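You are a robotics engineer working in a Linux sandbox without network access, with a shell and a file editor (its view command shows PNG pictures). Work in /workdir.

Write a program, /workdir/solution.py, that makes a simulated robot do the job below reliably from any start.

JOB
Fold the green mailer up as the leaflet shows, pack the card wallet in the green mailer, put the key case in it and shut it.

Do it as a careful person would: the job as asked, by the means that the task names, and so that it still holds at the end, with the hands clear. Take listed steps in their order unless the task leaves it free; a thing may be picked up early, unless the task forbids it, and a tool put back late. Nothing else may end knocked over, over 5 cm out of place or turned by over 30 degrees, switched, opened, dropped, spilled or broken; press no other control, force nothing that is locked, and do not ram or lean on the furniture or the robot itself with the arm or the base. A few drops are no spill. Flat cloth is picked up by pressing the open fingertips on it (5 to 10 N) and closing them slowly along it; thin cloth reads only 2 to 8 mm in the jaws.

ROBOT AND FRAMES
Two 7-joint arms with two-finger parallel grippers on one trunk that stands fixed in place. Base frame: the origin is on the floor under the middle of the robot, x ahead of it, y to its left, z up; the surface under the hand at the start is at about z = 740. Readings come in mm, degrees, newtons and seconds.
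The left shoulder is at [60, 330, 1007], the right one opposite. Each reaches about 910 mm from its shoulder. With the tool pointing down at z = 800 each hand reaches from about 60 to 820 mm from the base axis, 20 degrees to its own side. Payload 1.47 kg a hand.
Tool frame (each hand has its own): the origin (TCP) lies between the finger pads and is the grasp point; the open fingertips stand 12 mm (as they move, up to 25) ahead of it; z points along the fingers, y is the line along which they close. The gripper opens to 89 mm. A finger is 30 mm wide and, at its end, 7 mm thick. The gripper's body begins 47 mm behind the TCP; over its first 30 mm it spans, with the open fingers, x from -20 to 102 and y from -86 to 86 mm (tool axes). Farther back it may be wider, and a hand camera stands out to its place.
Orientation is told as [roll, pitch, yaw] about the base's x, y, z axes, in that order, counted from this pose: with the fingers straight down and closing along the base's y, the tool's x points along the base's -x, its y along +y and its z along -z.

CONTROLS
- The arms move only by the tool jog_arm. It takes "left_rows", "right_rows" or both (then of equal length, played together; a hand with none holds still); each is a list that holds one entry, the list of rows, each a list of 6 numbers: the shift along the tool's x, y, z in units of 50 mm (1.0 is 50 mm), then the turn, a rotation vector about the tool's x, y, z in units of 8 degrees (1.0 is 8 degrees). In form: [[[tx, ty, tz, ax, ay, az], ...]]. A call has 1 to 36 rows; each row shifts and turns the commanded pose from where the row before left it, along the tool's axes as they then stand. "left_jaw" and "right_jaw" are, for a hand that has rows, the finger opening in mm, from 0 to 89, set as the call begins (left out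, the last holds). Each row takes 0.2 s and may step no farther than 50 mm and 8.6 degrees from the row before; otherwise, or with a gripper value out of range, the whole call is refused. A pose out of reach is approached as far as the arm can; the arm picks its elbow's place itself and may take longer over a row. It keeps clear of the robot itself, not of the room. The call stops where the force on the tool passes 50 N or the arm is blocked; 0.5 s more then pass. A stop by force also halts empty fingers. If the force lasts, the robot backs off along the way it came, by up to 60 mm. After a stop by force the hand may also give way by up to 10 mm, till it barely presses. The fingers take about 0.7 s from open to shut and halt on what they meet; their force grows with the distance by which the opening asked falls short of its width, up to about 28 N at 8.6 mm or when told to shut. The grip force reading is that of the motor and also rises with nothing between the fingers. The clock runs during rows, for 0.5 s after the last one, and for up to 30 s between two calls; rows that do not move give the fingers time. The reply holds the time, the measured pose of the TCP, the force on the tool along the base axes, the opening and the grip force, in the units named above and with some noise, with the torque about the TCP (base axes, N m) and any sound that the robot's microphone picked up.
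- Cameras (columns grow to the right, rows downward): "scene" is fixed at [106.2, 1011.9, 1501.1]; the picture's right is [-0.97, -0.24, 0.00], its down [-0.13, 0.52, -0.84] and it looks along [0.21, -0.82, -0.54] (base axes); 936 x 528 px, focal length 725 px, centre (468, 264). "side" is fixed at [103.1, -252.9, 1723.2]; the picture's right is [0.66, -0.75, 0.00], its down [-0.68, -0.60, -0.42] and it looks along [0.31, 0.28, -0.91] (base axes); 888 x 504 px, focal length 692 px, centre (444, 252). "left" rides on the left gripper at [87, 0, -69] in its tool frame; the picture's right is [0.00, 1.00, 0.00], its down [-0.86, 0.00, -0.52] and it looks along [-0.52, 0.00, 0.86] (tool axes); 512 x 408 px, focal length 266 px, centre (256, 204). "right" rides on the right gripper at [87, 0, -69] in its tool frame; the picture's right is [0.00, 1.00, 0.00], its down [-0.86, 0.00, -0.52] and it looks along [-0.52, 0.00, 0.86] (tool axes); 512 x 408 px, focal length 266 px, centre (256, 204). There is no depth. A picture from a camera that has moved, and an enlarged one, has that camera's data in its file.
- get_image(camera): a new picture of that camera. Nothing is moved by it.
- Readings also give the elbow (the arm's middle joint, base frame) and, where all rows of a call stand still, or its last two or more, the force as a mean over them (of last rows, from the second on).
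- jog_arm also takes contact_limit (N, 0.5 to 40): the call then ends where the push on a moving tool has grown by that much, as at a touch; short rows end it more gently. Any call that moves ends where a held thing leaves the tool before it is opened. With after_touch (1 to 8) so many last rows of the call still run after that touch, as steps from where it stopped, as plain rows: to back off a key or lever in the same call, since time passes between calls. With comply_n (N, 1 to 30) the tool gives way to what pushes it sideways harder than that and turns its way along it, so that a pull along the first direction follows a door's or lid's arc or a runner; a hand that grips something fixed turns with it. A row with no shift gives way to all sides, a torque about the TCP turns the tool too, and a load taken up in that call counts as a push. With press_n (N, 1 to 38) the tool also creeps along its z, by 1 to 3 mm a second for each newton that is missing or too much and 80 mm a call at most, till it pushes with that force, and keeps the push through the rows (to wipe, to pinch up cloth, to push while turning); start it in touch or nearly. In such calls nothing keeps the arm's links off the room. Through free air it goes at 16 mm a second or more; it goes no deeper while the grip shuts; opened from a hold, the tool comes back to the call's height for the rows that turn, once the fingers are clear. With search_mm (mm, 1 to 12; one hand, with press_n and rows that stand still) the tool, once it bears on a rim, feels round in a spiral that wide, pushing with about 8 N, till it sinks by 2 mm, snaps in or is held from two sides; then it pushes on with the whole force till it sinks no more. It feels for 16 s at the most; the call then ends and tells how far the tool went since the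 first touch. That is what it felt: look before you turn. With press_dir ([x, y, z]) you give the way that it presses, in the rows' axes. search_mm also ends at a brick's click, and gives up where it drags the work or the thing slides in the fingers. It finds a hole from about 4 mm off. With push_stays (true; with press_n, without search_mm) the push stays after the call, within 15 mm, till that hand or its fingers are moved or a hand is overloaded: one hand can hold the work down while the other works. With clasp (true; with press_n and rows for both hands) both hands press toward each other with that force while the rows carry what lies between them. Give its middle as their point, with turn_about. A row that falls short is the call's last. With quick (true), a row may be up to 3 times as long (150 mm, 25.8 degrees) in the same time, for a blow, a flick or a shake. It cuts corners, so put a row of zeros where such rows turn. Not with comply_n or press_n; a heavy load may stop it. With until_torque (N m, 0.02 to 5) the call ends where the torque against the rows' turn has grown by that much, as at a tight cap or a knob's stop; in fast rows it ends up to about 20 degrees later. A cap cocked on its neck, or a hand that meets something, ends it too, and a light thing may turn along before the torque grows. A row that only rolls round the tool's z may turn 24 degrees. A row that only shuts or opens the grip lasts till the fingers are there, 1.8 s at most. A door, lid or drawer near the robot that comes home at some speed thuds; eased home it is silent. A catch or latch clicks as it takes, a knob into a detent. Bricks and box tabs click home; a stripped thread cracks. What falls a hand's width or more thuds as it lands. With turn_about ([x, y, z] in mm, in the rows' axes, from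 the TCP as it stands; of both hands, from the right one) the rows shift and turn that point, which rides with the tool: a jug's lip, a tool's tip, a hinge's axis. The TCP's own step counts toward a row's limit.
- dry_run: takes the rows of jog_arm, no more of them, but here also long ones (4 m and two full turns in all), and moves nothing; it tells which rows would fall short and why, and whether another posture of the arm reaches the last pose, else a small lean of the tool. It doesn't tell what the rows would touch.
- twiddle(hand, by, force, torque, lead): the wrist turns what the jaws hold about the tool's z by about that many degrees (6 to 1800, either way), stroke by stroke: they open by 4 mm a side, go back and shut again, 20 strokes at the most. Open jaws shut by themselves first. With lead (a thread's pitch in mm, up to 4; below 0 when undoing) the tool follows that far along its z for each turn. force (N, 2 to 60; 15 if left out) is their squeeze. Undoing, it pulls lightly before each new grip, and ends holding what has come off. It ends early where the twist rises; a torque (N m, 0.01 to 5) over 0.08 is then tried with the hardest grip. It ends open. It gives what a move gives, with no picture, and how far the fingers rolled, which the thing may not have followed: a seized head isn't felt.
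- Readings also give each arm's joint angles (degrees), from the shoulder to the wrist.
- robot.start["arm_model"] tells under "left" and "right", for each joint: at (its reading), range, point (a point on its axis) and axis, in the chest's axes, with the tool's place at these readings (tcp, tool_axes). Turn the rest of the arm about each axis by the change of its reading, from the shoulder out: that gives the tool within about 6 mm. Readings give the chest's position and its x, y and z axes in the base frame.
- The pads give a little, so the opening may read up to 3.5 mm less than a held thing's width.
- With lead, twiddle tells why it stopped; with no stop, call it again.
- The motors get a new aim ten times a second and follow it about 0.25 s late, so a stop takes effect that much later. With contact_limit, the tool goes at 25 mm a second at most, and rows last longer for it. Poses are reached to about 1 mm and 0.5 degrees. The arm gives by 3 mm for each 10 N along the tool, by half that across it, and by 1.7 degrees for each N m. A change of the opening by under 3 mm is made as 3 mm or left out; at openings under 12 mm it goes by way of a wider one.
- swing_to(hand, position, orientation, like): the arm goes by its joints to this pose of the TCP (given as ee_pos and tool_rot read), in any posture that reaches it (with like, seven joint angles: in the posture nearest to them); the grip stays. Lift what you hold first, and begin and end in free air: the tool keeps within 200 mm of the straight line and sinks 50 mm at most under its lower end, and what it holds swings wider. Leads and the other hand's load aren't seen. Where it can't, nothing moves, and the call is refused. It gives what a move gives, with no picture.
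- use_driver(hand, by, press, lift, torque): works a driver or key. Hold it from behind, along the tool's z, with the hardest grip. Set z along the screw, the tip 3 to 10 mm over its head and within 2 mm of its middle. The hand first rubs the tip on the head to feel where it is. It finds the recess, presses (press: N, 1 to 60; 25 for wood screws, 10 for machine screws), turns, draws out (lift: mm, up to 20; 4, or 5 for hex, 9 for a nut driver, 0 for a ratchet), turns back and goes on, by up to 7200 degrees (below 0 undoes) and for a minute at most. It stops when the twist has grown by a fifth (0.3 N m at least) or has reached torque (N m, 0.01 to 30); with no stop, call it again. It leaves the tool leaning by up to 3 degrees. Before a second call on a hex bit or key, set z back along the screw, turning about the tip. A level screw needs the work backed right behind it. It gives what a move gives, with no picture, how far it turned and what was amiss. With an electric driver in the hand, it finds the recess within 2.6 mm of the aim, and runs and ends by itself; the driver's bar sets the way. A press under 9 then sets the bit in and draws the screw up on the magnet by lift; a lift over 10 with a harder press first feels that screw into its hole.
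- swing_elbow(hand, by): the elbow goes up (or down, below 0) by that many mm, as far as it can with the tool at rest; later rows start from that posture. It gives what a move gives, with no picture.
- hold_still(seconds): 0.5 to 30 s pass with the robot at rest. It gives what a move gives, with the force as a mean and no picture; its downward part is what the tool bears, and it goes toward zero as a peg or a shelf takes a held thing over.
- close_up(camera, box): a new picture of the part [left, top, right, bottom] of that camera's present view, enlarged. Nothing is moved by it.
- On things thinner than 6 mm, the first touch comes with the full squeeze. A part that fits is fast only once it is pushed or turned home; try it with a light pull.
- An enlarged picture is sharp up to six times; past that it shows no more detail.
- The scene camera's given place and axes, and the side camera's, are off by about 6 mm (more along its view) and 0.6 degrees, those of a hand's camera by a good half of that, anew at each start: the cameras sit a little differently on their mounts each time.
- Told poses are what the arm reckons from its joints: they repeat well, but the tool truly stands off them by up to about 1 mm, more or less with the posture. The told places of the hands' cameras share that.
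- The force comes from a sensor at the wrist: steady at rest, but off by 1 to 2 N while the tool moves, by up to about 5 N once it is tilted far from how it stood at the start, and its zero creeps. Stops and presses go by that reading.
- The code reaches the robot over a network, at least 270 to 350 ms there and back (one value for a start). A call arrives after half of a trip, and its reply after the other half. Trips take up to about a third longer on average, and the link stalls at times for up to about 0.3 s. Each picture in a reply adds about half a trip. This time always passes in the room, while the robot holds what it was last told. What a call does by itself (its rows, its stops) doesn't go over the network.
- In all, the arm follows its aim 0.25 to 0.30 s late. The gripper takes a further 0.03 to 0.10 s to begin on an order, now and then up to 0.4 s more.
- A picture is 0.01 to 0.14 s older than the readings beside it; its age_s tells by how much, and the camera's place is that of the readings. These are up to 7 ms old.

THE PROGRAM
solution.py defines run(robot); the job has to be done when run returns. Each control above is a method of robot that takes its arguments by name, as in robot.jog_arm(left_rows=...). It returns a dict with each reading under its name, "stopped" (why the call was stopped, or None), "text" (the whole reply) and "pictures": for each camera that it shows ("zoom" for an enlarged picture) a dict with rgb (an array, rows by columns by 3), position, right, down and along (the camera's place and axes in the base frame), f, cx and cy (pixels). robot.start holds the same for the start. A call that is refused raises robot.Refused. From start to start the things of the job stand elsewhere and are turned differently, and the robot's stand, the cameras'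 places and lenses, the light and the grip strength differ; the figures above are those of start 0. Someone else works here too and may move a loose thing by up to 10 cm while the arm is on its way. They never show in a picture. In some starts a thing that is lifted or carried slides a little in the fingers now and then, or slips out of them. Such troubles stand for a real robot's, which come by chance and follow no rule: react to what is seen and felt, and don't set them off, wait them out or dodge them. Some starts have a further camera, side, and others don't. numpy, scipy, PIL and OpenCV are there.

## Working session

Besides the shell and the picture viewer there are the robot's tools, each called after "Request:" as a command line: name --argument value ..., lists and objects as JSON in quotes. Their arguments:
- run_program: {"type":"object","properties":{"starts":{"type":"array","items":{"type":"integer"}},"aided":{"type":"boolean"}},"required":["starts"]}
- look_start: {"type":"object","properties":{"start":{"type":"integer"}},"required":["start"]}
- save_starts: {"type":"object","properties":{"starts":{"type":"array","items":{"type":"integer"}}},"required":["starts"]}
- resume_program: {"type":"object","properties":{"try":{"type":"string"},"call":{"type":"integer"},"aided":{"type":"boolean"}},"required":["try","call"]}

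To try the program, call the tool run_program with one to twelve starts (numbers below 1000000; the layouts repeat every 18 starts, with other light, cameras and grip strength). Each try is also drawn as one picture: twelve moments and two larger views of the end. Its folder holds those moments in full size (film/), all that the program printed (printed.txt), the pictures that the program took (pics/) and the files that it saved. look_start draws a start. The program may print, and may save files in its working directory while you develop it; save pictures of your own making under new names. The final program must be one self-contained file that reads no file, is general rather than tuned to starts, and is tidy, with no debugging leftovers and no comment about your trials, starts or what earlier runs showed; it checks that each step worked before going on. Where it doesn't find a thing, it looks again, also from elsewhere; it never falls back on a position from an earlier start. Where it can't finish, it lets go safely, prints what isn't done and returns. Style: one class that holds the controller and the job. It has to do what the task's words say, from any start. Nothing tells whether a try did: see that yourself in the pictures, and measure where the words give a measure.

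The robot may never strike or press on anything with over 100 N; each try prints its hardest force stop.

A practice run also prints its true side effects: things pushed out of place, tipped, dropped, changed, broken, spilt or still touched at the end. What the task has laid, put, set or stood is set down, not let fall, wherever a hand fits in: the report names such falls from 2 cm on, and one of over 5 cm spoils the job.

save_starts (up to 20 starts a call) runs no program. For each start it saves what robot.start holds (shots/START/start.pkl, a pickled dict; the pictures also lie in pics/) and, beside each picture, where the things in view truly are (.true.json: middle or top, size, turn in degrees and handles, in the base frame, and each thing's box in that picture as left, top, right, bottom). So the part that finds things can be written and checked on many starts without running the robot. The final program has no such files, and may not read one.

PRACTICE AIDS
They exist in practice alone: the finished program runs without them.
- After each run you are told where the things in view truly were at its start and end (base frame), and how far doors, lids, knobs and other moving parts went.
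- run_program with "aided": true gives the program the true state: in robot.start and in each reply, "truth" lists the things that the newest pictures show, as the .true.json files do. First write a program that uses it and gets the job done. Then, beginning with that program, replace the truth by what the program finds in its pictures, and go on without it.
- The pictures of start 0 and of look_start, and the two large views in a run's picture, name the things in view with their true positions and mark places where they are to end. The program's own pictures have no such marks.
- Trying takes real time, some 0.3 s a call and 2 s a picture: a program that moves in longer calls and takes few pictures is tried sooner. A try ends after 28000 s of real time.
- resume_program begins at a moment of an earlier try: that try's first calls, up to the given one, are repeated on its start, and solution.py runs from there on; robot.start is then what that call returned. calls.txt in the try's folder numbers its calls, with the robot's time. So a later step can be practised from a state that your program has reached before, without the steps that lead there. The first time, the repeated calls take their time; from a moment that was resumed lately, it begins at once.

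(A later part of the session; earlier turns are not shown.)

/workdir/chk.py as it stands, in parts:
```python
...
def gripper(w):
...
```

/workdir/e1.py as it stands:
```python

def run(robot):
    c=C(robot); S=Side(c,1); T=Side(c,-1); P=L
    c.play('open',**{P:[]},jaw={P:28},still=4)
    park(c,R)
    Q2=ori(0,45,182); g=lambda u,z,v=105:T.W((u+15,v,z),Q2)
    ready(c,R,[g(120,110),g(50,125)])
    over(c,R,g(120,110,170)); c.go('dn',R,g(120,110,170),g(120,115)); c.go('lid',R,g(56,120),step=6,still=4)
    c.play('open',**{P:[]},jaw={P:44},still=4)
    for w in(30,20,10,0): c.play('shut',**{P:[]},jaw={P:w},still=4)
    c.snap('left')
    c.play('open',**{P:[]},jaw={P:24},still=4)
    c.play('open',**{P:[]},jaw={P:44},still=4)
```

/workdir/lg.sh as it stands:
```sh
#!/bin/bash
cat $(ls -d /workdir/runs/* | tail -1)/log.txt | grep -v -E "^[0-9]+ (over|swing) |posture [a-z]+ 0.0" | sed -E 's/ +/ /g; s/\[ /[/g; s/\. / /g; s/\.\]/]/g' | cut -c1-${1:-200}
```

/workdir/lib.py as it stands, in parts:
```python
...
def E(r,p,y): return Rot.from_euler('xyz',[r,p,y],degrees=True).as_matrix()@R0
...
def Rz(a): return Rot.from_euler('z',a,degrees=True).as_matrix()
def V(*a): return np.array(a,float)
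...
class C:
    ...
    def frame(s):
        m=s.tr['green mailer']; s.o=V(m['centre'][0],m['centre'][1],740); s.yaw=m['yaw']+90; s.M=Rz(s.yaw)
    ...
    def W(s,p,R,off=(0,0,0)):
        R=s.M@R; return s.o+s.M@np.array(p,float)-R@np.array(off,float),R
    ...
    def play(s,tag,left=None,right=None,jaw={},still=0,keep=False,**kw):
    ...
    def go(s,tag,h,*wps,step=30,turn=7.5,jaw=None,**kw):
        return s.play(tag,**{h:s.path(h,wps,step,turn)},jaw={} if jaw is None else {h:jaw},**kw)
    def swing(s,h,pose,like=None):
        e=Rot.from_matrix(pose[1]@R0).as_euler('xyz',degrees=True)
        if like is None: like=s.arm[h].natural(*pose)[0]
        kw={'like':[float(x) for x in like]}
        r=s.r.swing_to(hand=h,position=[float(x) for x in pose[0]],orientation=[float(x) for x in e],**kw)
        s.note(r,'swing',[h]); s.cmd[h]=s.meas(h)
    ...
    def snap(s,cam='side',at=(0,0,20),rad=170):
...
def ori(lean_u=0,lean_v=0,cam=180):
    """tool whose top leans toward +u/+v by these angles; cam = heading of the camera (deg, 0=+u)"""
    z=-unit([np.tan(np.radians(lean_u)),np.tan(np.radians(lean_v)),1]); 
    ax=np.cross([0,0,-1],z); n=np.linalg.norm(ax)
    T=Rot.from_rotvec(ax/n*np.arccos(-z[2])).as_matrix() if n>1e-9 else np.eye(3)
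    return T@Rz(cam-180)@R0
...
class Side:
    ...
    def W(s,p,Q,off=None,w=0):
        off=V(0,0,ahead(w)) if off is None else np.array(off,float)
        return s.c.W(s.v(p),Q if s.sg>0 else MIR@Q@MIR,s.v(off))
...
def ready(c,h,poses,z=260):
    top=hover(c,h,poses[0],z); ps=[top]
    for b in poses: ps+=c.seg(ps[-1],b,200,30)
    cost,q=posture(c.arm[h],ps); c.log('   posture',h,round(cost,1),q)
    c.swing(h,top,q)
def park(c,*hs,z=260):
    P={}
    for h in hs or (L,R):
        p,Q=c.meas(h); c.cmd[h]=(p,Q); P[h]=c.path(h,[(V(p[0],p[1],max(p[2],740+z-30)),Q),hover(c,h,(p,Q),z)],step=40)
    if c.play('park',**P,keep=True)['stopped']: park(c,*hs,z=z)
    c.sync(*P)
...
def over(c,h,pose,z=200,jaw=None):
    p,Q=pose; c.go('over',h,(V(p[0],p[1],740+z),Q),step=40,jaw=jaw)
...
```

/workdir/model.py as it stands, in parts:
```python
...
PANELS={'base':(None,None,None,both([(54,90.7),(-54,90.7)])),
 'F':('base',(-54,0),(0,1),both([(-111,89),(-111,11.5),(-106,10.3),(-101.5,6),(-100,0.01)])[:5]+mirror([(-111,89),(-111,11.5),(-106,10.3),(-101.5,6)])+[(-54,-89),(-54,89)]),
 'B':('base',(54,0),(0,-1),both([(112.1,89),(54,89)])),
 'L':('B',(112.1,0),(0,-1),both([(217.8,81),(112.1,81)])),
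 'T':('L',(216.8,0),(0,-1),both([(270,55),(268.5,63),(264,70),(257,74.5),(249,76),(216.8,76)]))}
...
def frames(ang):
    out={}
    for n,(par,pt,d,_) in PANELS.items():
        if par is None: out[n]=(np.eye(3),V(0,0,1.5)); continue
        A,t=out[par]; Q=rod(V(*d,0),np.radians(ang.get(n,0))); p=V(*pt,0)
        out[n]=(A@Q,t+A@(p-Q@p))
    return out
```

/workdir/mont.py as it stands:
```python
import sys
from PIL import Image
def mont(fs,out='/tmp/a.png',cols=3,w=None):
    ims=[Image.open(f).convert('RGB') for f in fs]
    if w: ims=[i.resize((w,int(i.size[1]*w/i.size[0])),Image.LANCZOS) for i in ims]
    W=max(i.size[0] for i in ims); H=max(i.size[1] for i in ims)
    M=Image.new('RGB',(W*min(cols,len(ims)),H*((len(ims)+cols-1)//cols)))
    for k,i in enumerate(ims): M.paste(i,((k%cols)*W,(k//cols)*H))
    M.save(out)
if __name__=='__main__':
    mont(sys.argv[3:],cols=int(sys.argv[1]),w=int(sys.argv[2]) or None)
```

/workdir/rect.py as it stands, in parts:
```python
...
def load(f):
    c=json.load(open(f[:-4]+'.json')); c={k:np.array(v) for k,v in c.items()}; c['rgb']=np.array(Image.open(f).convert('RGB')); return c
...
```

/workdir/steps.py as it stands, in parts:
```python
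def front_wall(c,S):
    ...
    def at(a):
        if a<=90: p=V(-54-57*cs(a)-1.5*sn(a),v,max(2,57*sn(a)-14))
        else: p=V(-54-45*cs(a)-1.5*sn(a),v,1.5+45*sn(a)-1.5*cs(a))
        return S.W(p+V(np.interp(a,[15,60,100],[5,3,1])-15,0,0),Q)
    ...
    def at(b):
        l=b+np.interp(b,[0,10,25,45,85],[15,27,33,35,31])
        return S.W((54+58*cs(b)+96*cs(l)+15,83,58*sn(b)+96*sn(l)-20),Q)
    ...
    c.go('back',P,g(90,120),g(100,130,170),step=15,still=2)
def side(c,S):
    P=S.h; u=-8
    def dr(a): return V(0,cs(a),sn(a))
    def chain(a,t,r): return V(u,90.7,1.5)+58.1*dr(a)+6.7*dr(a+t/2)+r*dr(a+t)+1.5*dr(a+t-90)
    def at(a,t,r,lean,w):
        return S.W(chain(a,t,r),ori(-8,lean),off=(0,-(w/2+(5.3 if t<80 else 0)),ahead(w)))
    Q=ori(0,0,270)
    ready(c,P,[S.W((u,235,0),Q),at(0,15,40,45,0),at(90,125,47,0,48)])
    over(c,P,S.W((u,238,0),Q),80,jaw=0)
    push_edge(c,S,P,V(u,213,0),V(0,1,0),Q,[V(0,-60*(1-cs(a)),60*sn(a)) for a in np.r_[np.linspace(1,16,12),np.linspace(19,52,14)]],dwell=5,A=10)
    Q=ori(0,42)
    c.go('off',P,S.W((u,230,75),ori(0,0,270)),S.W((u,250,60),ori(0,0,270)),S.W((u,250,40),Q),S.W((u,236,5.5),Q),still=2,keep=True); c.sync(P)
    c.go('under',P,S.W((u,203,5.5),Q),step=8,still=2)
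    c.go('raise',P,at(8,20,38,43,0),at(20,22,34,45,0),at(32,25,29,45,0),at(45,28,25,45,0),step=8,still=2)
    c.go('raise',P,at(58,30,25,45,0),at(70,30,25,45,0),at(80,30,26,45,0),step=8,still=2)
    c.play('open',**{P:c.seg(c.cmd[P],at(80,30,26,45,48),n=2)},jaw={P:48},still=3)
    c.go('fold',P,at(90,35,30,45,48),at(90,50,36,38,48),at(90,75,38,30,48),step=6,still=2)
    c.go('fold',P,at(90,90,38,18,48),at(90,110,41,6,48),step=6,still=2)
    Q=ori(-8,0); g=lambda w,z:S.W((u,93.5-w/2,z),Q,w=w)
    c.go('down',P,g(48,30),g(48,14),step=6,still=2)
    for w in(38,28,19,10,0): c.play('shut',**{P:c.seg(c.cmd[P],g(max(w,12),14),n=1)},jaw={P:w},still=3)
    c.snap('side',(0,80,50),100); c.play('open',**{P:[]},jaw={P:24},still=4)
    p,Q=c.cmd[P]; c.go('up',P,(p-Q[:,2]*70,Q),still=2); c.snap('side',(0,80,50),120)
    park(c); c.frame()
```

```bash
cd /workdir && python3 - <<'E'
s=open('steps.py').read()
b=s.index('def side(')
new='''def grip_side(c,S,z0=24):
    H=S.o; Q=ori(0,-3); g=lambda z,w=0:S.W((1,-87.2,z),Q,w=w)
    ready(c,H,[g(5)]); over(c,H,g(z0),jaw=44); c.go('down',H,g(z0))
    c.play('grip',**{H:[]},jaw={H:0},still=6)
    c.go('drag',H,g(3),step=4,still=2,keep=True)
    c.go('drag',H,g(-5),step=4,still=2,keep=True)
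'''
s=s[:b]+new+s[b:]
s=s.replace("ready(c,P,[S.W((u,235,0),Q),at(0,15,40,45,0),at(90,125,47,0,48)])","ready(c,P,[S.W((u,235,0),Q),at(0,15,40,45,0),at(90,125,47,0,48)]); grip_side(c,S)")
s=s.replace("    p,Q=c.cmd[P]; c.go('up',P,(p-Q[:,2]*70,Q),still=2); c.snap('side',(0,80,50),120)\n    park(c); c.frame()","    p,Q=c.cmd[P]; c.go('up',P,(p-Q[:,2]*70,Q),still=2); c.snap('side',(0,80,50),120)\n    c.play('open',**{S.o:[]},jaw={S.o:30},still=4); park(c); c.frame()")
open('steps.py','w').write(s)
open('e1.py','w').write('''
def run(robot):
    c=C(robot); S=Side(c,1); T=Side(c,-1)
    side(c,S); c.snap('side'); c.snap('scene')
''')
E
cat lib.py steps.py e1.py > solution.py
```

```text
(no output)
```

Request:
resume_program --try "030_start13" --call 109 --aided true

```text
start 13: the program ran to its end; ended at 456 s after 32 calls; force stops 0; side effects: none; picture: runs/035_start13/film.png
truly, at the start (base frame, mm): green mailer middle [447.0, 29.0, 741.0], turned -90.0 degrees; card wallet middle [654.0, 285.0, 748.0], turned 105.0 degrees; green mailer inside top [451.0, 29.0, 743.0], turned -90.0 degrees; key case middle [582.0, -198.0, 748.0], turned -7.0 degrees; thread reel middle [610.0, 415.0, 764.0], turned -90.0 degrees; green mailer right inner wall middle [449.0, -155.0, 741.0], turned to 0.0 degrees (shut 90.0, open 0.0); leather jaw cover middle [515.0, 425.0, 751.0], turned -102.0 degrees; green mailer right back ear middle [530.0, -81.0, 741.0], turned to 0.0 degrees (shut 90.0, open 0.0); green mailer right wall top middle [449.0, -123.0, 741.0], turned to 0.0 degrees (shut 90.0, open 0.0); green mailer right lid wing middle [613.0, -70.0, 741.0], turned to 0.0 degrees (shut 90.0, open 0.0); thread reel middle [610.0, 490.0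, 764.0], turned -90.0 degrees; green mailer right outer wall middle [448.0, -91.0, 741.0], turned to -0.0 degrees (shut 90.0, open 0.0); leather jaw cover middle [515.0, 490.0, 751.0], turned -82.0 degrees; pin knob middle [430.0, 428.0, 749.0], turned 90.0 degrees; green mailer left inner wall middle [446.0, 213.0, 741.0], turned to 0.0 degrees (shut 90.0, open 0.0); pin knob middle [430.0, 490.0, 749.0], turned 90.0 degrees
truly, at the end (base frame, mm): green mailer middle [445.0, 19.0, 741.0], turned -87.0 degrees; card wallet middle [654.0, 285.0, 748.0], turned 105.0 degrees; green mailer inside top [449.0, 19.0, 743.0], turned -87.0 degrees; key case middle [582.0, -198.0, 748.0], turned -7.0 degrees; green mailer left inner wall middle [439.0, 133.0, 819.0], turned to 18.7 degrees (shut 90.0, open 0.0); green mailer right lid wing middle [546.0, -76.0, 841.0], turned to 1.4 degrees (shut 90.0, open 0.0); green mailer left lid wing middle [535.0, 125.0, 841.0], turned to 1.3 degrees (shut 90.0, open 0.0); green mailer left wall top middle [438.0, 146.0, 790.0], turned to 45.7 degrees (shut 90.0, open 0.0); green mailer tuck flap middle [587.0, 27.0, 903.0], turned to 1.0 degrees (shut 90.0, open 0.0); green mailer lid middle [541.0, 24.0, 841.0], turned to -26.7 degrees (shut 90.0, open 0.0); green mailer left front ear middle [409.0, 104.0, 770.0], turned to 91.1 degrees (shut 90.0, open 0.0); green mailer left back ear middle [476.0, 109.0, 773.0], turned to 88.8 degrees (shut 90.0, open 0.0); green mailer left outer wall middle [439.0, 128.0, 764.0], turned to 51.2 degrees (shut 90.0, open 0.0); green mailer right back ear middle [485.0, -66.0, 773.0], turned to 89.6 degrees (shut 90.0, open 0.0); green mailer right front ear middle [418.0, -69.0, 770.0],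 turned to 90.9 degrees (shut 90.0, open 0.0); green mailer front wall middle [389.0, 16.0, 770.0], turned to 87.1 degrees (shut 90.0, open 0.0)
truly, parts that move: green mailer right inner wall turns from 90 (shut) to 0 (open) degrees: 0 at the start, 0 to 0.2 on the way, 0.2 at the end; green mailer right back ear turns from 90 (shut) to 0 (open) degrees: 0 at the start, 0 to 90.7 on the way, 89.6 at the end; green mailer right wall top turns from 90 (shut) to 0 (open) degrees: 0 at the start, -0.2 to 0 on the way, -0.1 at the end; green mailer right lid wing turns from 90 (shut) to 0 (open) degrees: 0 at the start, 0 to 1.4 on the way, 1.4 at the end; green mailer right outer wall turns from 90 (shut) to 0 (open) degrees: -0 at the start, -0 to 3.2 on the way, 0 at the end; green mailer left inner wall turns from 90 (shut) to 0 (open) degrees: 0 at the start, 0 to 40.2 on the way, 18.7 at the end; green mailer left lid wing turns from 90 (shut) to 0 (open) degrees: 1.3 at the start, 1.3 to 1.3 on the way, 1.3 at the end; green mailer left front ear turns from 90 (shut) to 0 (open) degrees: 91.2 at the start, 91.1 to 91.3 on the way, 91.1 at the end
```

```bash
cd /workdir && ./lg.sh 230
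```

```text
 posture left 79.7 [-36.3 -26.6 40 130.6 17.7 71.2 -94.2]
4 down t=382 | r [0.9 -88.4 47 ] F[-0.1 -0.1 0.1] w44 || rfe92 rbe90 F79 B73 rw1 L-22 lfe91 lbe89 T1
5 grip t=384 | r [0.7 -88.6 47.3] F[-0.2 -0.2 0 ] w3 || rfe90 rbe90 ro3 F78 B73 rw1 L-22 lfe91 lbe89 T1 box[0 1 4.5]0
6 drag t=386 | r [3.4 -86.6 34.2] F[-2.9 -1.5 13.4] w3 || rfe90 rbe90 ro3 F92 B87 rw1 L-22 lfe91 lbe89 T1 box[2 2 4.5]0
7 drag t=388 | r [3.3 -86.5 32.1] F[-8.2 -4.5 27.4] w3 || rbe90 rfe90 ro3 B89 F93 rw1 L-22 lfe91 lbe89 T1 box[2.1 3 4.5]0
9 low t=392 | l [-8.3 230.5 24.5] F[-0.3 0.9 2.3] w0 || rbe90 rfe90 ro3 B91 F93 rw1 L-22 box[3.1 2.9 4.5]0
10 lean t=395 | l [-8.3 228.6 24.5] F[-1 8.9 4.1] w0 || rbe90 rfe90 ro3 B91 F93 rw1 L-22 box[3 1.9 4.5]0
11 lift t=403 | l [-8.2 190.5 71.3] F[-0.1 1.9 0.8] w0 || rbe90 rfe90 li12 ro2 lt50 lo4 B92 F93 rw1 lfe91 box[4 0.9 3.5]0
12 off t=409 | l [-8.3 248.5 23.4] F[0 1 -1.6] w0 || rbe91 rfe91 ro3 li1 lt23 B92 F93 rw1 L-22 box[4 1.9 4.5]0
13 under t=411 | l [-7.7 219.3 23.7] F[-0.1 1.2 -1.5] w0 || rbe91 rfe91 li1 ro3 lt23 B92 F93 rw1 lfe91 box[4 1.9 4.5]0
14 raise t=415 | l [-9.9 165.5 86.2] F[0.6 3.1 -1.1] w0 || li10 rbe91 rfe91 ro3 lt50 lo28 lfe91 lbe89 B92 F93 box[4 1.9 4.5]0
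15 raise t=417 | l [-10.4 113.8 104.3] F[-0.6 2.1 0 ] w0 || rbe91 rfe91 li8 lt46 ro2 lo71 lfe91 lbe89 lw1 B92 box[4 1.9 3.5]0
16 open t=419 | l [-9.3 130 86.9] F[-0.1 1.9 -0.1] w48 || rbe91 rfe91 lt37 ro2 li5 lo76 lfe91 lbe89 lw1 B92 box[4 1.9 3.5]0
17 fold t=422 | l [-9 87.4 83.6] F[-0.5 2.8 2.3] w49 || lt63 rbe91 rfe91 li11 ro2 lo90 lfe91 lbe90 lw1 B92 box[5 1.9 2.5]0
18 fold t=424 | l [-9.4 73.2 76.3] F[-0.1 3.9 10.8] w51 || li26 lt61 rbe90 rfe90 ro1 lo90 lfe91 lbe91 F92 lw1 box[4 1.9 -0.5]0
19 down t=428 | l [-7.5 73.7 41.7] F[1.3 10.2 12.8] w54 || lo90 lfe91 lt65 li30 rbe91 rfe91 ro1 lbe91 F92 B92 box[4 0.9 -0.5]0
20 shut t=429 | l [-8.1 74.9 41.7] F[3.1 0.8 5.2] w52 || lo90 lfe91 lt64 li32 rbe90 rfe91 ro1 lbe90 F92 B92 box[4 0.9 -0.5]0
21 shut t=431 | l [-9.7 79.7 42.8] F[1.4 -1.3 5.7] w44 || lo90 lfe91 lt64 li40 rbe90 rfe90 ro1 lbe90 F92 B92 box[3 1.9 -0.5]1
22 shut t=433 | l [-10.1 81.2 43 ] F[1.6 -4.6 5.5] w42 || lo89 lt67 lfe91 li38 rbe90 rfe90 ro1 lbe90 F92 B92 box[3 1.9 -0.5]1
23 shut t=434 | l [-10.2 83.5 44.1] F[0.7 -6.3 7 ] w39 || lo89 lt71 lfe91 rbe90 li36 rfe90 ro1 lbe89 F92 B92 box[3 1.9 -0.5]1
24 shut t=441 | l [-10.3 85.2 44.1] F[-0.3 -3.5 8.1] w37 || lo88 lt78 lfe91 rbe90 li30 rfe90 ro1 lbe89 F91 B91 box[3 1.9 -0.5]1
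25 snap side lo88 lt78 lfe91 rbe90 li30 rfe90 ro1 lbe89 rt-0 F91 ri0 B91
26 open t=449 | l [-9.3 84.9 47.7] F[0.1 0.8 3 ] w36 || lo88 lt79 lfe91 rbe90 li28 rfe90 ro1 lbe89 F91 B91 box[4 1.9 1.5]1
27 up t=450 | l [-19.3 88.6 92.1] F[0.2 0.3 -0.5] w31 STOP stopped in row 3 (left hand): the held thing left the tool; the commanded p || rbe90 lt51 rfe91 li19 ro3 lfe91 lo86 lbe89 lw1 B92 box[3 0.9 4.5]1
28 snap side rbe90 lt50 rfe91 li19 ro3 lfe91 lo88 rt-0 lbe89 ri0 lw1 B92
29 open t=452 | r [5.6 -86.6 29.1] F[-0.3 -0.6 0.5] w30 STOP stopped in row 1 (left hand): the held thing left the tool; the commanded p || li19 rfe91 rbe90 lt50 lfe91 lo72 lbe89 F87 B80 box[4.9 -5.1 -0.5]1
30 park t=454 | l [-19 103.5 260.3] F[-0.1 -0.4 -0.6] w30 | r [4.4 -157.6 259.8] F[-0.3 -0.3 0 ] w30 || li19 rw1 lw1 lt46 T1 L-27 lfe91 lbe89 lo51 rbe90 rfe91 F87 box[4.9 -8.1 -0.5]2
31 snap side li19 rw1 lw1 lt46 T1 L-27 lfe91 lbe89 lo51 rbe90 rfe91 F87
32 snap scene li19 rw1 lw1 lt46 T1 L-27 lfe91 lbe89 lo51 rbe90 rfe91 F87
```

```bash
cd /workdir && D=$(ls -d runs/* | tail -1); python3 mont.py 2 800 $(ls $D/pics/*.png | tail -4)
```

```text
(no output)
```

View /tmp/a.png

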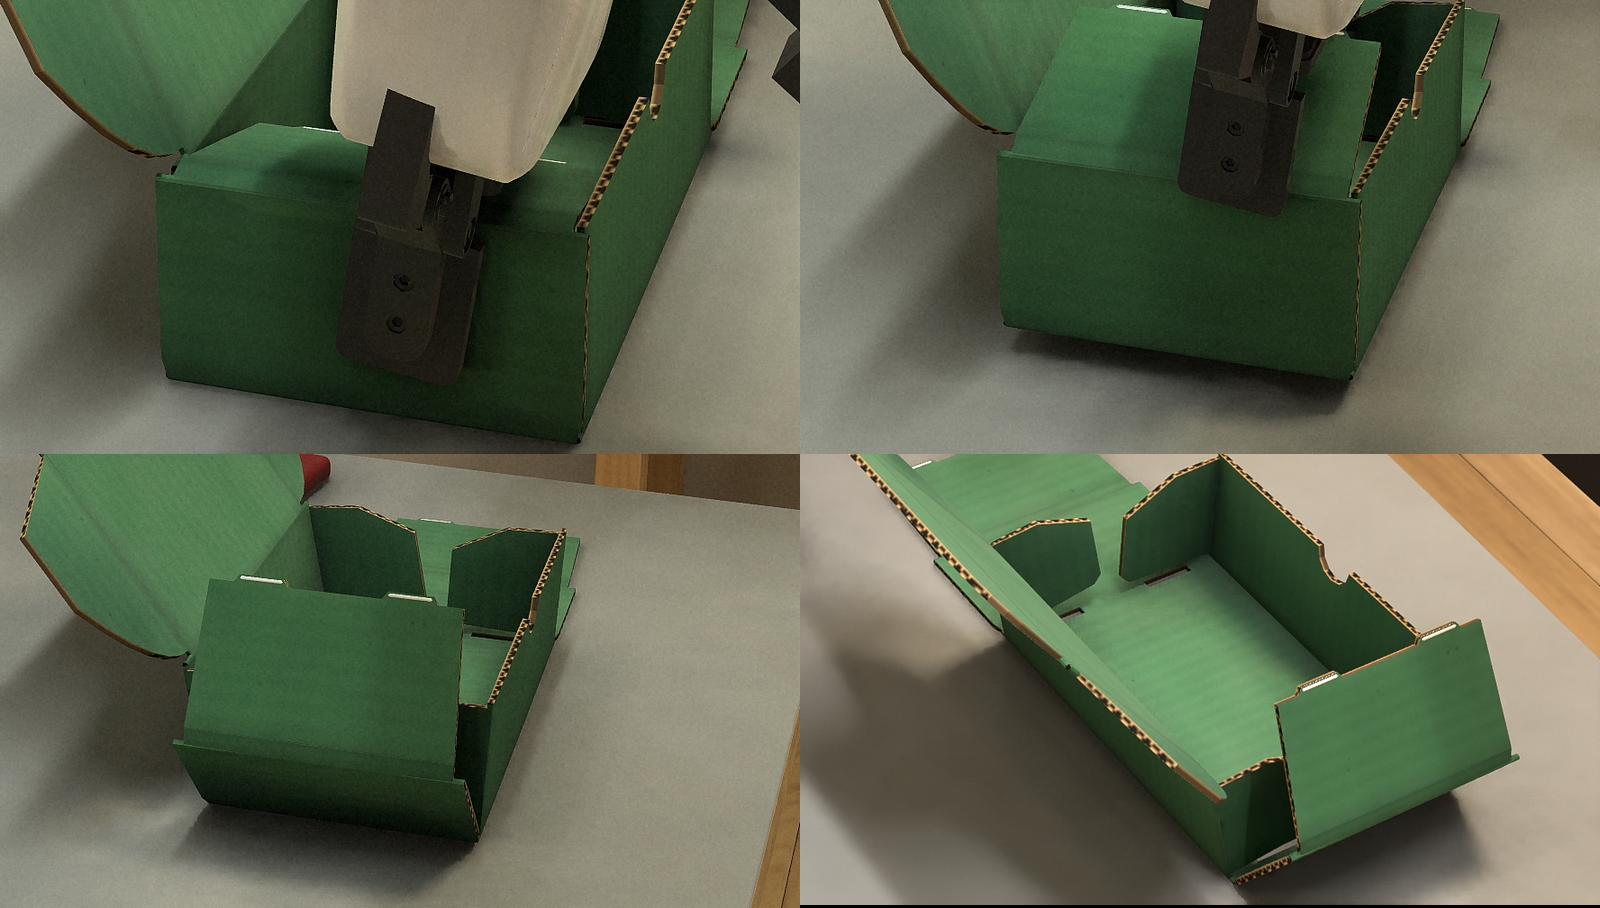

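```bash
cd /workdir && cat rect.py && cat > ov.py <<'E'
exec(open('/workdir/chk.py').read())
import sys
def overlay(f,o,yaw,ang,poses=(),out='/tmp/a.png',scale=1.5):
    im=cv2.imread(f); cam=json.load(open(f[:-4]+'.json')); print({k:v for k,v in cam.items() if k not in('truth',)})
    im=cv2.resize(im,None,fx=scale,fy=scale,interpolation=cv2.INTER_CUBIC); im=np.clip(im*1.6,0,255).astype(np.uint8)
    def pr(X):
        d=X@Rz(yaw).T+o-np.array(cam['position']); z=d@cam['along']
        return np.c_[cam['cx']+cam['f']*(d@cam['right'])/z,cam['cy']+cam['f']*(d@cam['down'])/z]*scale
    for n,(A,t) in frames(ang).items():
        P=np.array(PANELS[n][3]); X=np.c_[P,0*P[:,0]]@A.T+t
        cv2.polylines(im,[np.round(pr(X)).astype(np.int32)],True,(0,0,255),1)
    for (p,Q),w in poses:
        G=gripper(w)
        for x in pr(np.vstack([G['tip']])@Q.T+p): cv2.circle(im,tuple(int(a) for a in x),0,(0,255,255))
    cv2.imwrite(out,im)
E
D=$(ls -d runs/* | tail -1); F=$(ls $D/pics/*.png | tail -4 | head -1); python3 -c "
exec(open('ov.py').read())
overlay('$F',V(443,29,740),2,dict(lo=88,lt=78,li=30,F=91,B=91,L=-22,lfe=90,lbe=90,rfe=90,rbe=90),[((V(-13,83,44),ori(-8,0)),37)])"
```

```text
import json,cv2,numpy as np
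from PIL import Image
def load(f):
    c=json.load(open(f[:-4]+'.json')); c={k:np.array(v) for k,v in c.items()}; c['rgb']=np.array(Image.open(f).convert('RGB')); return c
def proj(c,P):
    d=P-c['position']; z=d@c['along']
    return np.stack([c['cx']+c['f']*(d@c['right'])/z, c['cy']+c['f']*(d@c['down'])/z],-1)
def rect(c,cen,yaw,ur,vr,s,z=743):
    a=np.radians(yaw); U=np.array([np.cos(a),np.sin(a),0]);V=np.array([-np.sin(a),np.cos(a),0])
    u=np.arange(ur[1],ur[0],-1/s); v=np.arange(vr[1],vr[0],-1/s)
    P=np.array([cen[0],cen[1],z])+u[:,None,None]*U+v[None,:,None]*V
    q=proj(c,P).astype(np.float32)-0.5
    return cv2.remap(c['rgb'],q[...,0],q[...,1],cv2.INTER_CUBIC)
if __name__=='__main__':
    c=load('runs/003_start13/pics/004_left.png'); c2=load('runs/003_start13/pics/006_left.png')
    s=3
    a=rect(c,(447,29),0.4,(-130,290),(-230,230),s); b=rect(c2,(447,29),0.4,(-130,290),(-230,230),s)
    a[:int(250*s)]=b[:int(250*s)]
    for u in range(-120,290,20):
        cv2.line(a,(0,int((290-u)*s)),(a.shape[1],int((290-u)*s)),(255,255,0) if u%100==0 else (200,200,200),1); cv2.putText(a,str(u),(2,int((290-u)*s)),0,0.5,(0,0,0))
    for v in range(-220,230,20):
        cv2.line(a,(int((230-v)*s),0),(int((230-v)*s),a.shape[0]),(255,255,0) if v%100==0 else (200,200,200),1); cv2.putText(a,str(v),(int((230-v)*s),12),0,0.5,(0,0,0))
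    Image.fromarray(a).save('/tmp/a.png')
{'position': [229.6, 776.0, 1164.6], 'right': [-0.9482, -0.3177, 0.0], 'down': [-0.1152, 0.3436, -0.932], 'along': [0.2961, -0.8837, -0.3624], 'f': 3493.3, 'cx': 383.5, 'cy': -166.8, 'age_s': 0.046}
```

View /tmp/a.png

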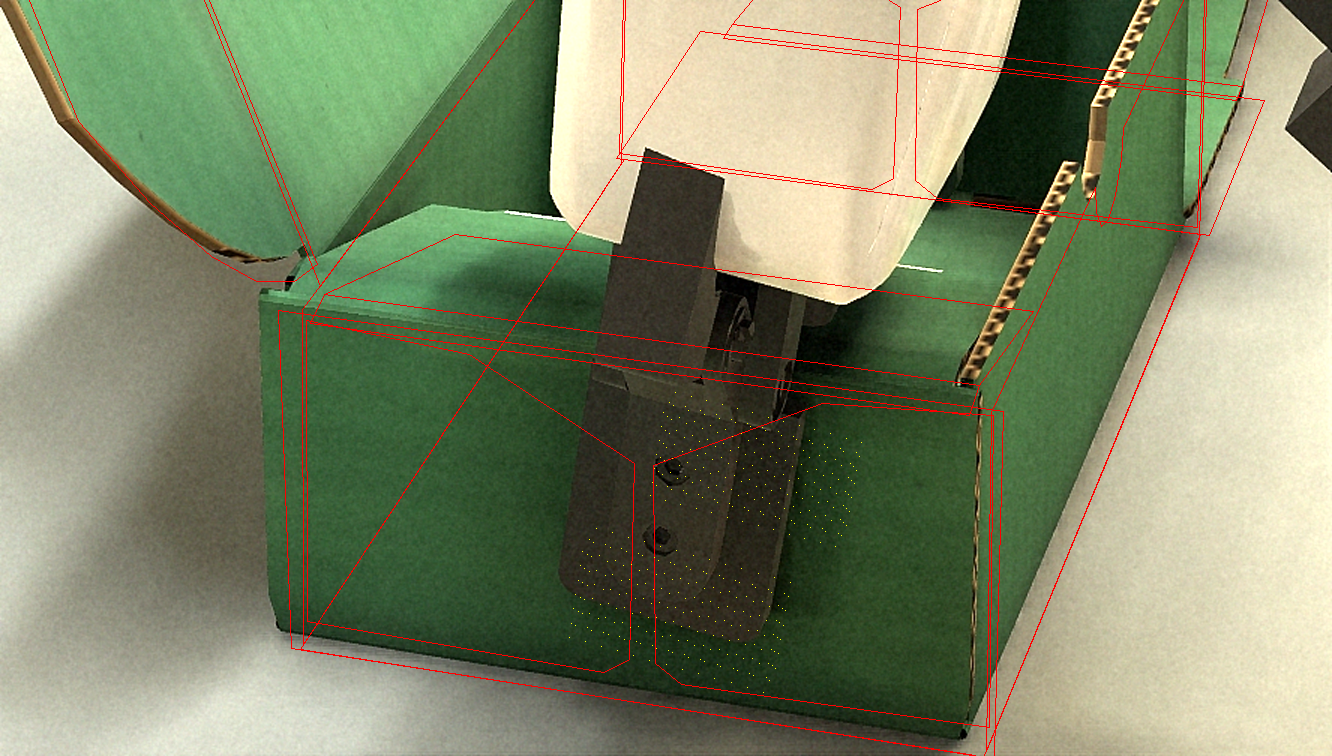

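```bash
cd /workdir && cat > e1.py <<'E'

def run(robot):
    c=C(robot); S=Side(c,1); T=Side(c,-1)
    c.swing(L,(V(480,200,1000),E(0,0,0))); c.swing(R,(V(480,-200,1000),E(0,0,0)))
    front_wall(c,S)
E
cat lib.py steps.py e1.py > solution.py
```

```text
(no output)
```

Request:
run_program --starts '[31,49,16,3]' --aided true

```text
start 31: the program ran to its end; ended at 68 s after 19 calls; force stops 0; side effects: none; picture: runs/036_start31/film.png
truly, at the start (base frame, mm): green mailer middle [447.0, 29.0, 741.0], turned -90.0 degrees; card wallet middle [654.0, 285.0, 748.0], turned 105.0 degrees; green mailer inside top [451.0, 29.0, 743.0], turned -90.0 degrees; key case middle [582.0, -198.0, 748.0], turned -7.0 degrees; green mailer right inner wall middle [449.0, -155.0, 741.0], turned to 0.0 degrees (shut 90.0, open 0.0); green mailer right wall top middle [449.0, -123.0, 741.0], turned to 0.0 degrees (shut 90.0, open 0.0); green mailer right outer wall middle [448.0, -91.0, 741.0], turned to -0.0 degrees (shut 90.0, open 0.0); green mailer right front ear middle [367.0, -82.0, 741.0], turned to -0.0 degrees (shut 90.0, open 0.0); green mailer left wall top middle [446.0, 182.0, 741.0], turned to 0.0 degrees (shut 90.0, open 0.0); green mailer right back ear middle [530.0, -81.0, 741.0], turned to 0.0 degrees (shut 90.0, open 0.0); green mailer left inner wall middle [446.0, 213.0, 741.0], turned to 0.0 degrees (shut 90.0, open 0.0); green mailer left outer wall middle [447.0, 149.0, 741.0], turned to -0.0 degrees (shut 90.0, open 0.0); green mailer left front ear middle [365.0, 140.0, 741.0], turned to -0.0 degrees (shut 90.0, open 0.0); green mailer left back ear middle [528.0, 141.0, 741.0], turned to 0.0 degrees (shut 90.0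, open 0.0); green mailer right lid wing middle [613.0, -70.0, 741.0], turned to 0.0 degrees (shut 90.0, open 0.0); green mailer front wall middle [365.0, 29.0, 741.0], turned to 0.0 degrees (shut 90.0, open 0.0)
truly, at the end (base frame, mm): green mailer middle [447.0, 31.0, 742.0], turned -89.0 degrees; card wallet middle [654.0, 285.0, 748.0], turned 105.0 degrees; green mailer inside top [451.0, 31.0, 743.0], turned -89.0 degrees; key case middle [582.0, -198.0, 748.0], turned -7.0 degrees; green mailer right front ear middle [388.0, -80.0, 769.0], turned to -11.4 degrees (shut 90.0, open 0.0); green mailer left front ear middle [385.0, 141.0, 769.0], turned to -11.4 degrees (shut 90.0, open 0.0); green mailer left outer wall middle [446.0, 151.0, 742.0], turned to 0.0 degrees (shut 90.0, open 0.0); green mailer left back ear middle [527.0, 143.0, 742.0], turned to 0.1 degrees (shut 90.0, open 0.0); green mailer left wall top middle [445.0, 183.0, 742.0], turned to 0.0 degrees (shut 90.0, open 0.0); green mailer front wall middle [391.0, 30.0, 770.0], turned to 86.5 degrees (shut 90.0, open 0.0); green mailer left inner wall middle [445.0, 215.0, 742.0], turned to -0.0 degrees (shut 90.0, open 0.0); green mailer back wall middle [530.0, 32.0, 742.0], turned to 0.0 degrees (shut 90.0, open 0.0); green mailer right wall top middle [449.0, -121.0, 742.0], turned to -0.0 degrees (shut 90.0, open 0.0); green mailer right inner wall middle [450.0, -153.0, 742.0], turned to -0.0 degrees (shut 90.0, open 0.0); green mailer right outer wall middle [449.0, -89.0, 742.0], turned to 0.0 degrees (shut 90.0, open 0.0); green mailer left lid wing middle [611.0, 134.0, 742.0], turned to 0.0 degrees (shut 90.0, open 0.0)
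truly, parts that move: green mailer right inner wall turns from 90 (shut) to 0 (open) degrees: 0 at the start, 0 to 0 on the way, -0 at the end; green mailer right wall top turns from 90 (shut) to 0 (open) degrees: 0 at the start, 0 to 0 on the way, -0 at the end; green mailer right outer wall turns from 90 (shut) to 0 (open) degrees: -0 at the start, -0 to -0 on the way, 0 at the end; green mailer right front ear turns from 90 (shut) to 0 (open) degrees: -0 at the start, -24.8 to -0 on the way, -11.4 at the end; green mailer left wall top turns from 90 (shut) to 0 (open) degrees: 0 at the start, 0 to 0 on the way, 0 at the end; green mailer right back ear turns from 90 (shut) to 0 (open) degrees: 0 at the start, 0 to 0.1 on the way, 0.1 at the end; green mailer left inner wall turns from 90 (shut) to 0 (open) degrees: 0 at the start, 0 to 0 on the way, -0 at the end; green mailer left outer wall turns from 90 (shut) to 0 (open) degrees: -0 at the start, -0 to 0.1 on the way, 0 at the end

start 49: the program ran to its end; ended at 74 s after 19 calls; force stops 0; side effects: none; picture: runs/036_start49/film.png
truly, at the start (base frame, mm): green mailer middle [447.0, 29.0, 741.0], turned -90.0 degrees; card wallet middle [654.0, 285.0, 748.0], turned 105.0 degrees; green mailer inside top [451.0, 29.0, 743.0], turned -90.0 degrees; key case middle [582.0, -198.0, 748.0], turned -7.0 degrees; wedge middle [380.0, 718.0, 775.0], turned -90.0 degrees; leather washer middle [428.0, 635.0, 757.0], turned -90.0 degrees; needle case middle [380.0, 768.0, 778.0], turned -90.0 degrees; beeswax block middle [430.0, 563.0, 752.0], turned -102.0 degrees; draw bar middle [358.0, 535.0, 747.0], turned -90.0 degrees; reel pin middle [380.0, 816.0, 785.0], turned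 -90.0 degrees; pin knob middle [430.0, 490.0, 749.0], turned 90.0 degrees; pin rack middle [380.0, 790.0, 752.0], turned -90.0 degrees; stitching pony base middle [535.0, 705.0, 761.0], turned -90.0 degrees; pin knob middle [430.0, 428.0, 749.0], turned 90.0 degrees; leather jaw cover middle [515.0, 490.0, 751.0], turned -82.0 degrees; green mailer right front ear middle [367.0, -82.0, 741.0], turned to -0.0 degrees (shut 90.0, open 0.0)
truly, at the end (base frame, mm): green mailer middle [448.0, 31.0, 742.0], turned -89.0 degrees; card wallet middle [654.0, 285.0, 748.0], turned 105.0 degrees; green mailer inside top [452.0, 31.0, 743.0], turned -89.0 degrees; key case middle [582.0, -198.0, 748.0], turned -7.0 degrees; green mailer left front ear middle [386.0, 141.0, 769.0], turned to -11.9 degrees (shut 90.0, open 0.0); green mailer right front ear middle [388.0, -80.0, 769.0], turned to -11.9 degrees (shut 90.0, open 0.0); green mailer left outer wall middle [446.0, 151.0, 742.0], turned to 0.0 degrees (shut 90.0, open 0.0); green mailer left back ear middle [528.0, 143.0, 742.0], turned to 0.1 degrees (shut 90.0, open 0.0); green mailer left wall top middle [446.0, 184.0, 742.0], turned to 0.0 degrees (shut 90.0, open 0.0); green mailer front wall middle [392.0, 31.0, 770.0], turned to 86.7 degrees (shut 90.0, open 0.0); green mailer left inner wall middle [446.0, 215.0, 742.0], turned to -0.0 degrees (shut 90.0, open 0.0); green mailer back wall middle [531.0, 32.0, 742.0], turned to 0.0 degrees (shut 90.0, open 0.0); green mailer right wall top middle [449.0, -121.0, 742.0], turned to -0.0 degrees (shut 90.0, open 0.0); green mailer right inner wall middle [450.0, -153.0, 742.0], turned to -0.0 degrees (shut 90.0, open 0.0); green mailer right outer wall middle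 [449.0, -89.0, 742.0], turned to 0.0 degrees (shut 90.0, open 0.0); green mailer left lid wing middle [612.0, 134.0, 742.0], turned to 0.0 degrees (shut 90.0, open 0.0)
truly, parts that move: green mailer right front ear turns from 90 (shut) to 0 (open) degrees: -0 at the start, -25.6 to -0 on the way, -11.9 at the end; green mailer left inner wall turns from 90 (shut) to 0 (open) degrees: 0 at the start, 0 to 0 on the way, -0 at the end; green mailer left wall top turns from 90 (shut) to 0 (open) degrees: 0 at the start, 0 to 0 on the way, 0 at the end; green mailer left outer wall turns from 90 (shut) to 0 (open) degrees: -0 at the start, -0 to 0.1 on the way, 0 at the end; green mailer left back ear turns from 90 (shut) to 0 (open) degrees: 0 at the start, 0 to 0.1 on the way, 0.1 at the end; green mailer left front ear turns from 90 (shut) to 0 (open) degrees: -0 at the start, -25.6 to -0 on the way, -11.9 at the end; green mailer left lid wing turns from 90 (shut) to 0 (open) degrees: 0 at the start, 0 to 0 on the way, 0 at the end; green mailer back wall turns from 90 (shut) to 0 (open) degrees: -0 at the start, -0 to -0 on the way, 0 at the end

start 16: the program ran to its end; ended at 70 s after 19 calls; force stops 0; side effects: none; picture: runs/036_start16/film.png
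truly, at the start (base frame, mm): green mailer middle [433.0, 20.0, 741.0], turned -105.0 degrees; card wallet middle [582.0, 304.0, 748.0], turned 17.0 degrees; green mailer inside top [437.0, 19.0, 743.0], turned -105.0 degrees; key case middle [452.0, -232.0, 748.0], turned -95.0 degrees; green mailer right back ear middle [484.0, -108.0, 741.0], turned to 0.0 degrees (shut 90.0, open 0.0); green mailer right inner wall middle [387.0, -158.0, 741.0], turned to 0.0 degrees (shut 90.0, open 0.0); green mailer right wall top middle [395.0, -128.0, 741.0], turned to 0.0 degrees (shut 90.0, open 0.0); green mailer right outer wall middle [403.0, -96.0, 741.0], turned to -0.0 degrees (shut 90.0, open 0.0); green mailer right lid wing middle [568.0, -119.0, 741.0], turned to 0.0 degrees (shut 90.0, open 0.0); green mailer right front ear middle [326.0, -67.0, 741.0], turned to -0.0 degrees (shut 90.0, open 0.0); green mailer back wall middle [514.0, -1.0, 741.0], turned to -0.0 degrees (shut 90.0, open 0.0); green mailer left wall top middle [472.0, 167.0, 741.0], turned to 0.0 degrees (shut 90.0, open 0.0); green mailer left front ear middle [382.0, 148.0, 741.0], turned to -0.0 degrees (shut 90.0, open 0.0); green mailer left inner wall middle [480.0, 198.0, 741.0], turned to 0.0 degrees (shut 90.0, open 0.0); green mailer left outer wall middle [464.0, 136.0, 741.0], turned to -0.0 degrees (shut 90.0, open 0.0); green mailer lid middle [593.0, -22.0, 741.0], turned to -0.0 degrees (shut 90.0, open 0.0)
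truly, at the end (base frame, mm): green mailer middle [433.0, 21.0, 742.0], turned -105.0 degrees; card wallet middle [582.0, 304.0, 748.0], turned 17.0 degrees; green mailer inside top [437.0, 20.0, 743.0], turned -105.0 degrees; key case middle [452.0, -232.0, 748.0], turned -95.0 degrees; green mailer left front ear middle [403.0, 144.0, 769.0], turned to -13.4 degrees (shut 90.0, open 0.0); green mailer right front ear middle [346.0, -70.0, 769.0], turned to -13.4 degrees (shut 90.0, open 0.0); green mailer left outer wall middle [464.0, 137.0, 742.0], turned to 0.0 degrees (shut 90.0, open 0.0); green mailer left wall top middle [473.0, 169.0, 742.0], turned to -0.0 degrees (shut 90.0, open 0.0); green mailer front wall middle [380.0, 36.0, 770.0], turned to 87.4 degrees (shut 90.0, open 0.0); green mailer left inner wall middle [481.0, 199.0, 742.0], turned to -0.0 degrees (shut 90.0, open 0.0); green mailer left back ear middle [541.0, 108.0, 742.0], turned to 0.0 degrees (shut 90.0, open 0.0); green mailer right wall top middle [394.0, -126.0, 742.0], turned to -0.0 degrees (shut 90.0, open 0.0); green mailer right inner wall middle [386.0, -157.0, 742.0], turned to -0.0 degrees (shut 90.0, open 0.0); green mailer right outer wall middle [403.0, -95.0, 742.0], turned to 0.0 degrees (shut 90.0, open 0.0); green mailer back wall middle [514.0, 0.0, 742.0], turned to -0.0 degrees (shut 90.0, open 0.0); green mailer right back ear middle [484.0, -107.0, 742.0], turned to 0.0 degrees (shut 90.0, open 0.0)
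truly, parts that move: green mailer right back ear turns from 90 (shut) to 0 (open) degrees: 0 at the start, 0 to 0 on the way, 0 at the end; green mailer right inner wall turns from 90 (shut) to 0 (open) degrees: 0 at the start, 0 to 0 on the way, -0 at the end; green mailer right wall top turns from 90 (shut) to 0 (open) degrees: 0 at the start, 0 to 0 on the way, -0 at the end; green mailer right outer wall turns from 90 (shut) to 0 (open) degrees: -0 at the start, -0 to -0 on the way, 0 at the end; green mailer right lid wing turns from 90 (shut) to 0 (open) degrees: 0 at the start, 0 to 0 on the way, 0 at the end; green mailer right front ear turns from 90 (shut) to 0 (open) degrees: -0 at the start, -27.9 to -0 on the way, -13.4 at the end; green mailer back wall turns from 90 (shut) to 0 (open) degrees: -0 at the start, -0 to -0 on the way, -0 at the end; green mailer left wall top turns from 90 (shut) to 0 (open) degrees: 0 at the start, 0 to 0 on the way, -0 at the end

start 3: the program ran to its end; ended at 69 s after 19 calls; force stops 0; side effects: none; picture: runs/036_start3/film.png
truly, at the start (base frame, mm): green mailer middle [373.0, -58.0, 741.0], turned -68.0 degrees; card wallet middle [485.0, 215.0, 748.0], turned -97.0 degrees; green mailer inside top [376.0, -56.0, 743.0], turned -68.0 degrees; key case middle [608.0, -229.0, 748.0], turned -134.0 degrees; green mailer left lid wing middle [489.0, 97.0, 741.0], turned to 0.0 degrees (shut 90.0, open 0.0); green mailer left back ear middle [407.0, 76.0, 741.0], turned to 0.0 degrees (shut 90.0, open 0.0); green mailer right wall top middle [429.0, -199.0, 741.0], turned to 0.0 degrees (shut 90.0, open 0.0); green mailer right outer wall middle [417.0, -169.0, 741.0], turned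 to -0.0 degrees (shut 90.0, open 0.0); green mailer right inner wall middle [441.0, -229.0, 741.0], turned to 0.0 degrees (shut 90.0, open 0.0); green mailer left wall top middle [316.0, 84.0, 741.0], turned to 0.0 degrees (shut 90.0, open 0.0); green mailer left outer wall middle [328.0, 54.0, 741.0], turned to -0.0 degrees (shut 90.0, open 0.0); green mailer lid middle [525.0, 3.0, 741.0], turned to -0.0 degrees (shut 90.0, open 0.0); green mailer left inner wall middle [304.0, 113.0, 741.0], turned to 0.0 degrees (shut 90.0, open 0.0); green mailer right front ear middle [338.0, -191.0, 741.0], turned to -0.0 degrees (shut 90.0, open 0.0); green mailer back wall middle [450.0, -27.0, 741.0], turned to -0.0 degrees (shut 90.0, open 0.0); green mailer right back ear middle [490.0, -131.0, 741.0], turned to 0.0 degrees (shut 90.0, open 0.0)
truly, at the end (base frame, mm): green mailer middle [374.0, -54.0, 742.0], turned -68.0 degrees; card wallet middle [485.0, 215.0, 748.0], turned -97.0 degrees; green mailer inside top [377.0, -53.0, 743.0], turned -68.0 degrees; key case middle [608.0, -229.0, 748.0], turned -134.0 degrees; green mailer front wall middle [322.0, -75.0, 770.0], turned to 86.6 degrees (shut 90.0, open 0.0); green mailer right front ear middle [359.0, -179.0, 769.0], turned to -11.8 degrees (shut 90.0, open 0.0); green mailer left back ear middle [408.0, 80.0, 742.0], turned to 0.1 degrees (shut 90.0, open 0.0); green mailer left lid wing middle [489.0, 101.0, 742.0], turned to 0.0 degrees (shut 90.0, open 0.0); green mailer left wall top middle [316.0, 87.0, 742.0], turned to -0.0 degrees (shut 90.0, open 0.0); green mailer left outer wall middle [329.0, 57.0, 742.0], turned to 0.0 degrees (shut 90.0, open 0.0); green mailer left inner wall middle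 [304.0, 116.0, 742.0], turned to -0.0 degrees (shut 90.0, open 0.0); green mailer left front ear middle [276.0, 26.0, 769.0], turned to -11.8 degrees (shut 90.0, open 0.0); green mailer right outer wall middle [419.0, -165.0, 742.0], turned to 0.0 degrees (shut 90.0, open 0.0); green mailer back wall middle [451.0, -23.0, 742.0], turned to 0.0 degrees (shut 90.0, open 0.0); green mailer right wall top middle [431.0, -195.0, 742.0], turned to -0.0 degrees (shut 90.0, open 0.0); green mailer lid middle [526.0, 8.0, 742.0], turned to -0.0 degrees (shut 90.0, open 0.0)
truly, parts that move: green mailer left lid wing turns from 90 (shut) to 0 (open) degrees: 0 at the start, 0 to 0 on the way, 0 at the end; green mailer left back ear turns from 90 (shut) to 0 (open) degrees: 0 at the start, 0 to 0.1 on the way, 0.1 at the end; green mailer right wall top turns from 90 (shut) to 0 (open) degrees: 0 at the start, 0 to 0 on the way, -0 at the end; green mailer right outer wall turns from 90 (shut) to 0 (open) degrees: -0 at the start, -0 to -0 on the way, 0 at the end; green mailer right inner wall turns from 90 (shut) to 0 (open) degrees: 0 at the start, 0 to 0 on the way, -0 at the end; green mailer left wall top turns from 90 (shut) to 0 (open) degrees: 0 at the start, 0 to 0 on the way, -0 at the end; green mailer left outer wall turns from 90 (shut) to 0 (open) degrees: -0 at the start, -0 to -0 on the way, 0 at the end; green mailer lid turns from 90 (shut) to 0 (open) degrees: -0 at the start, -0 to -0 on the way, -0 at the end
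```

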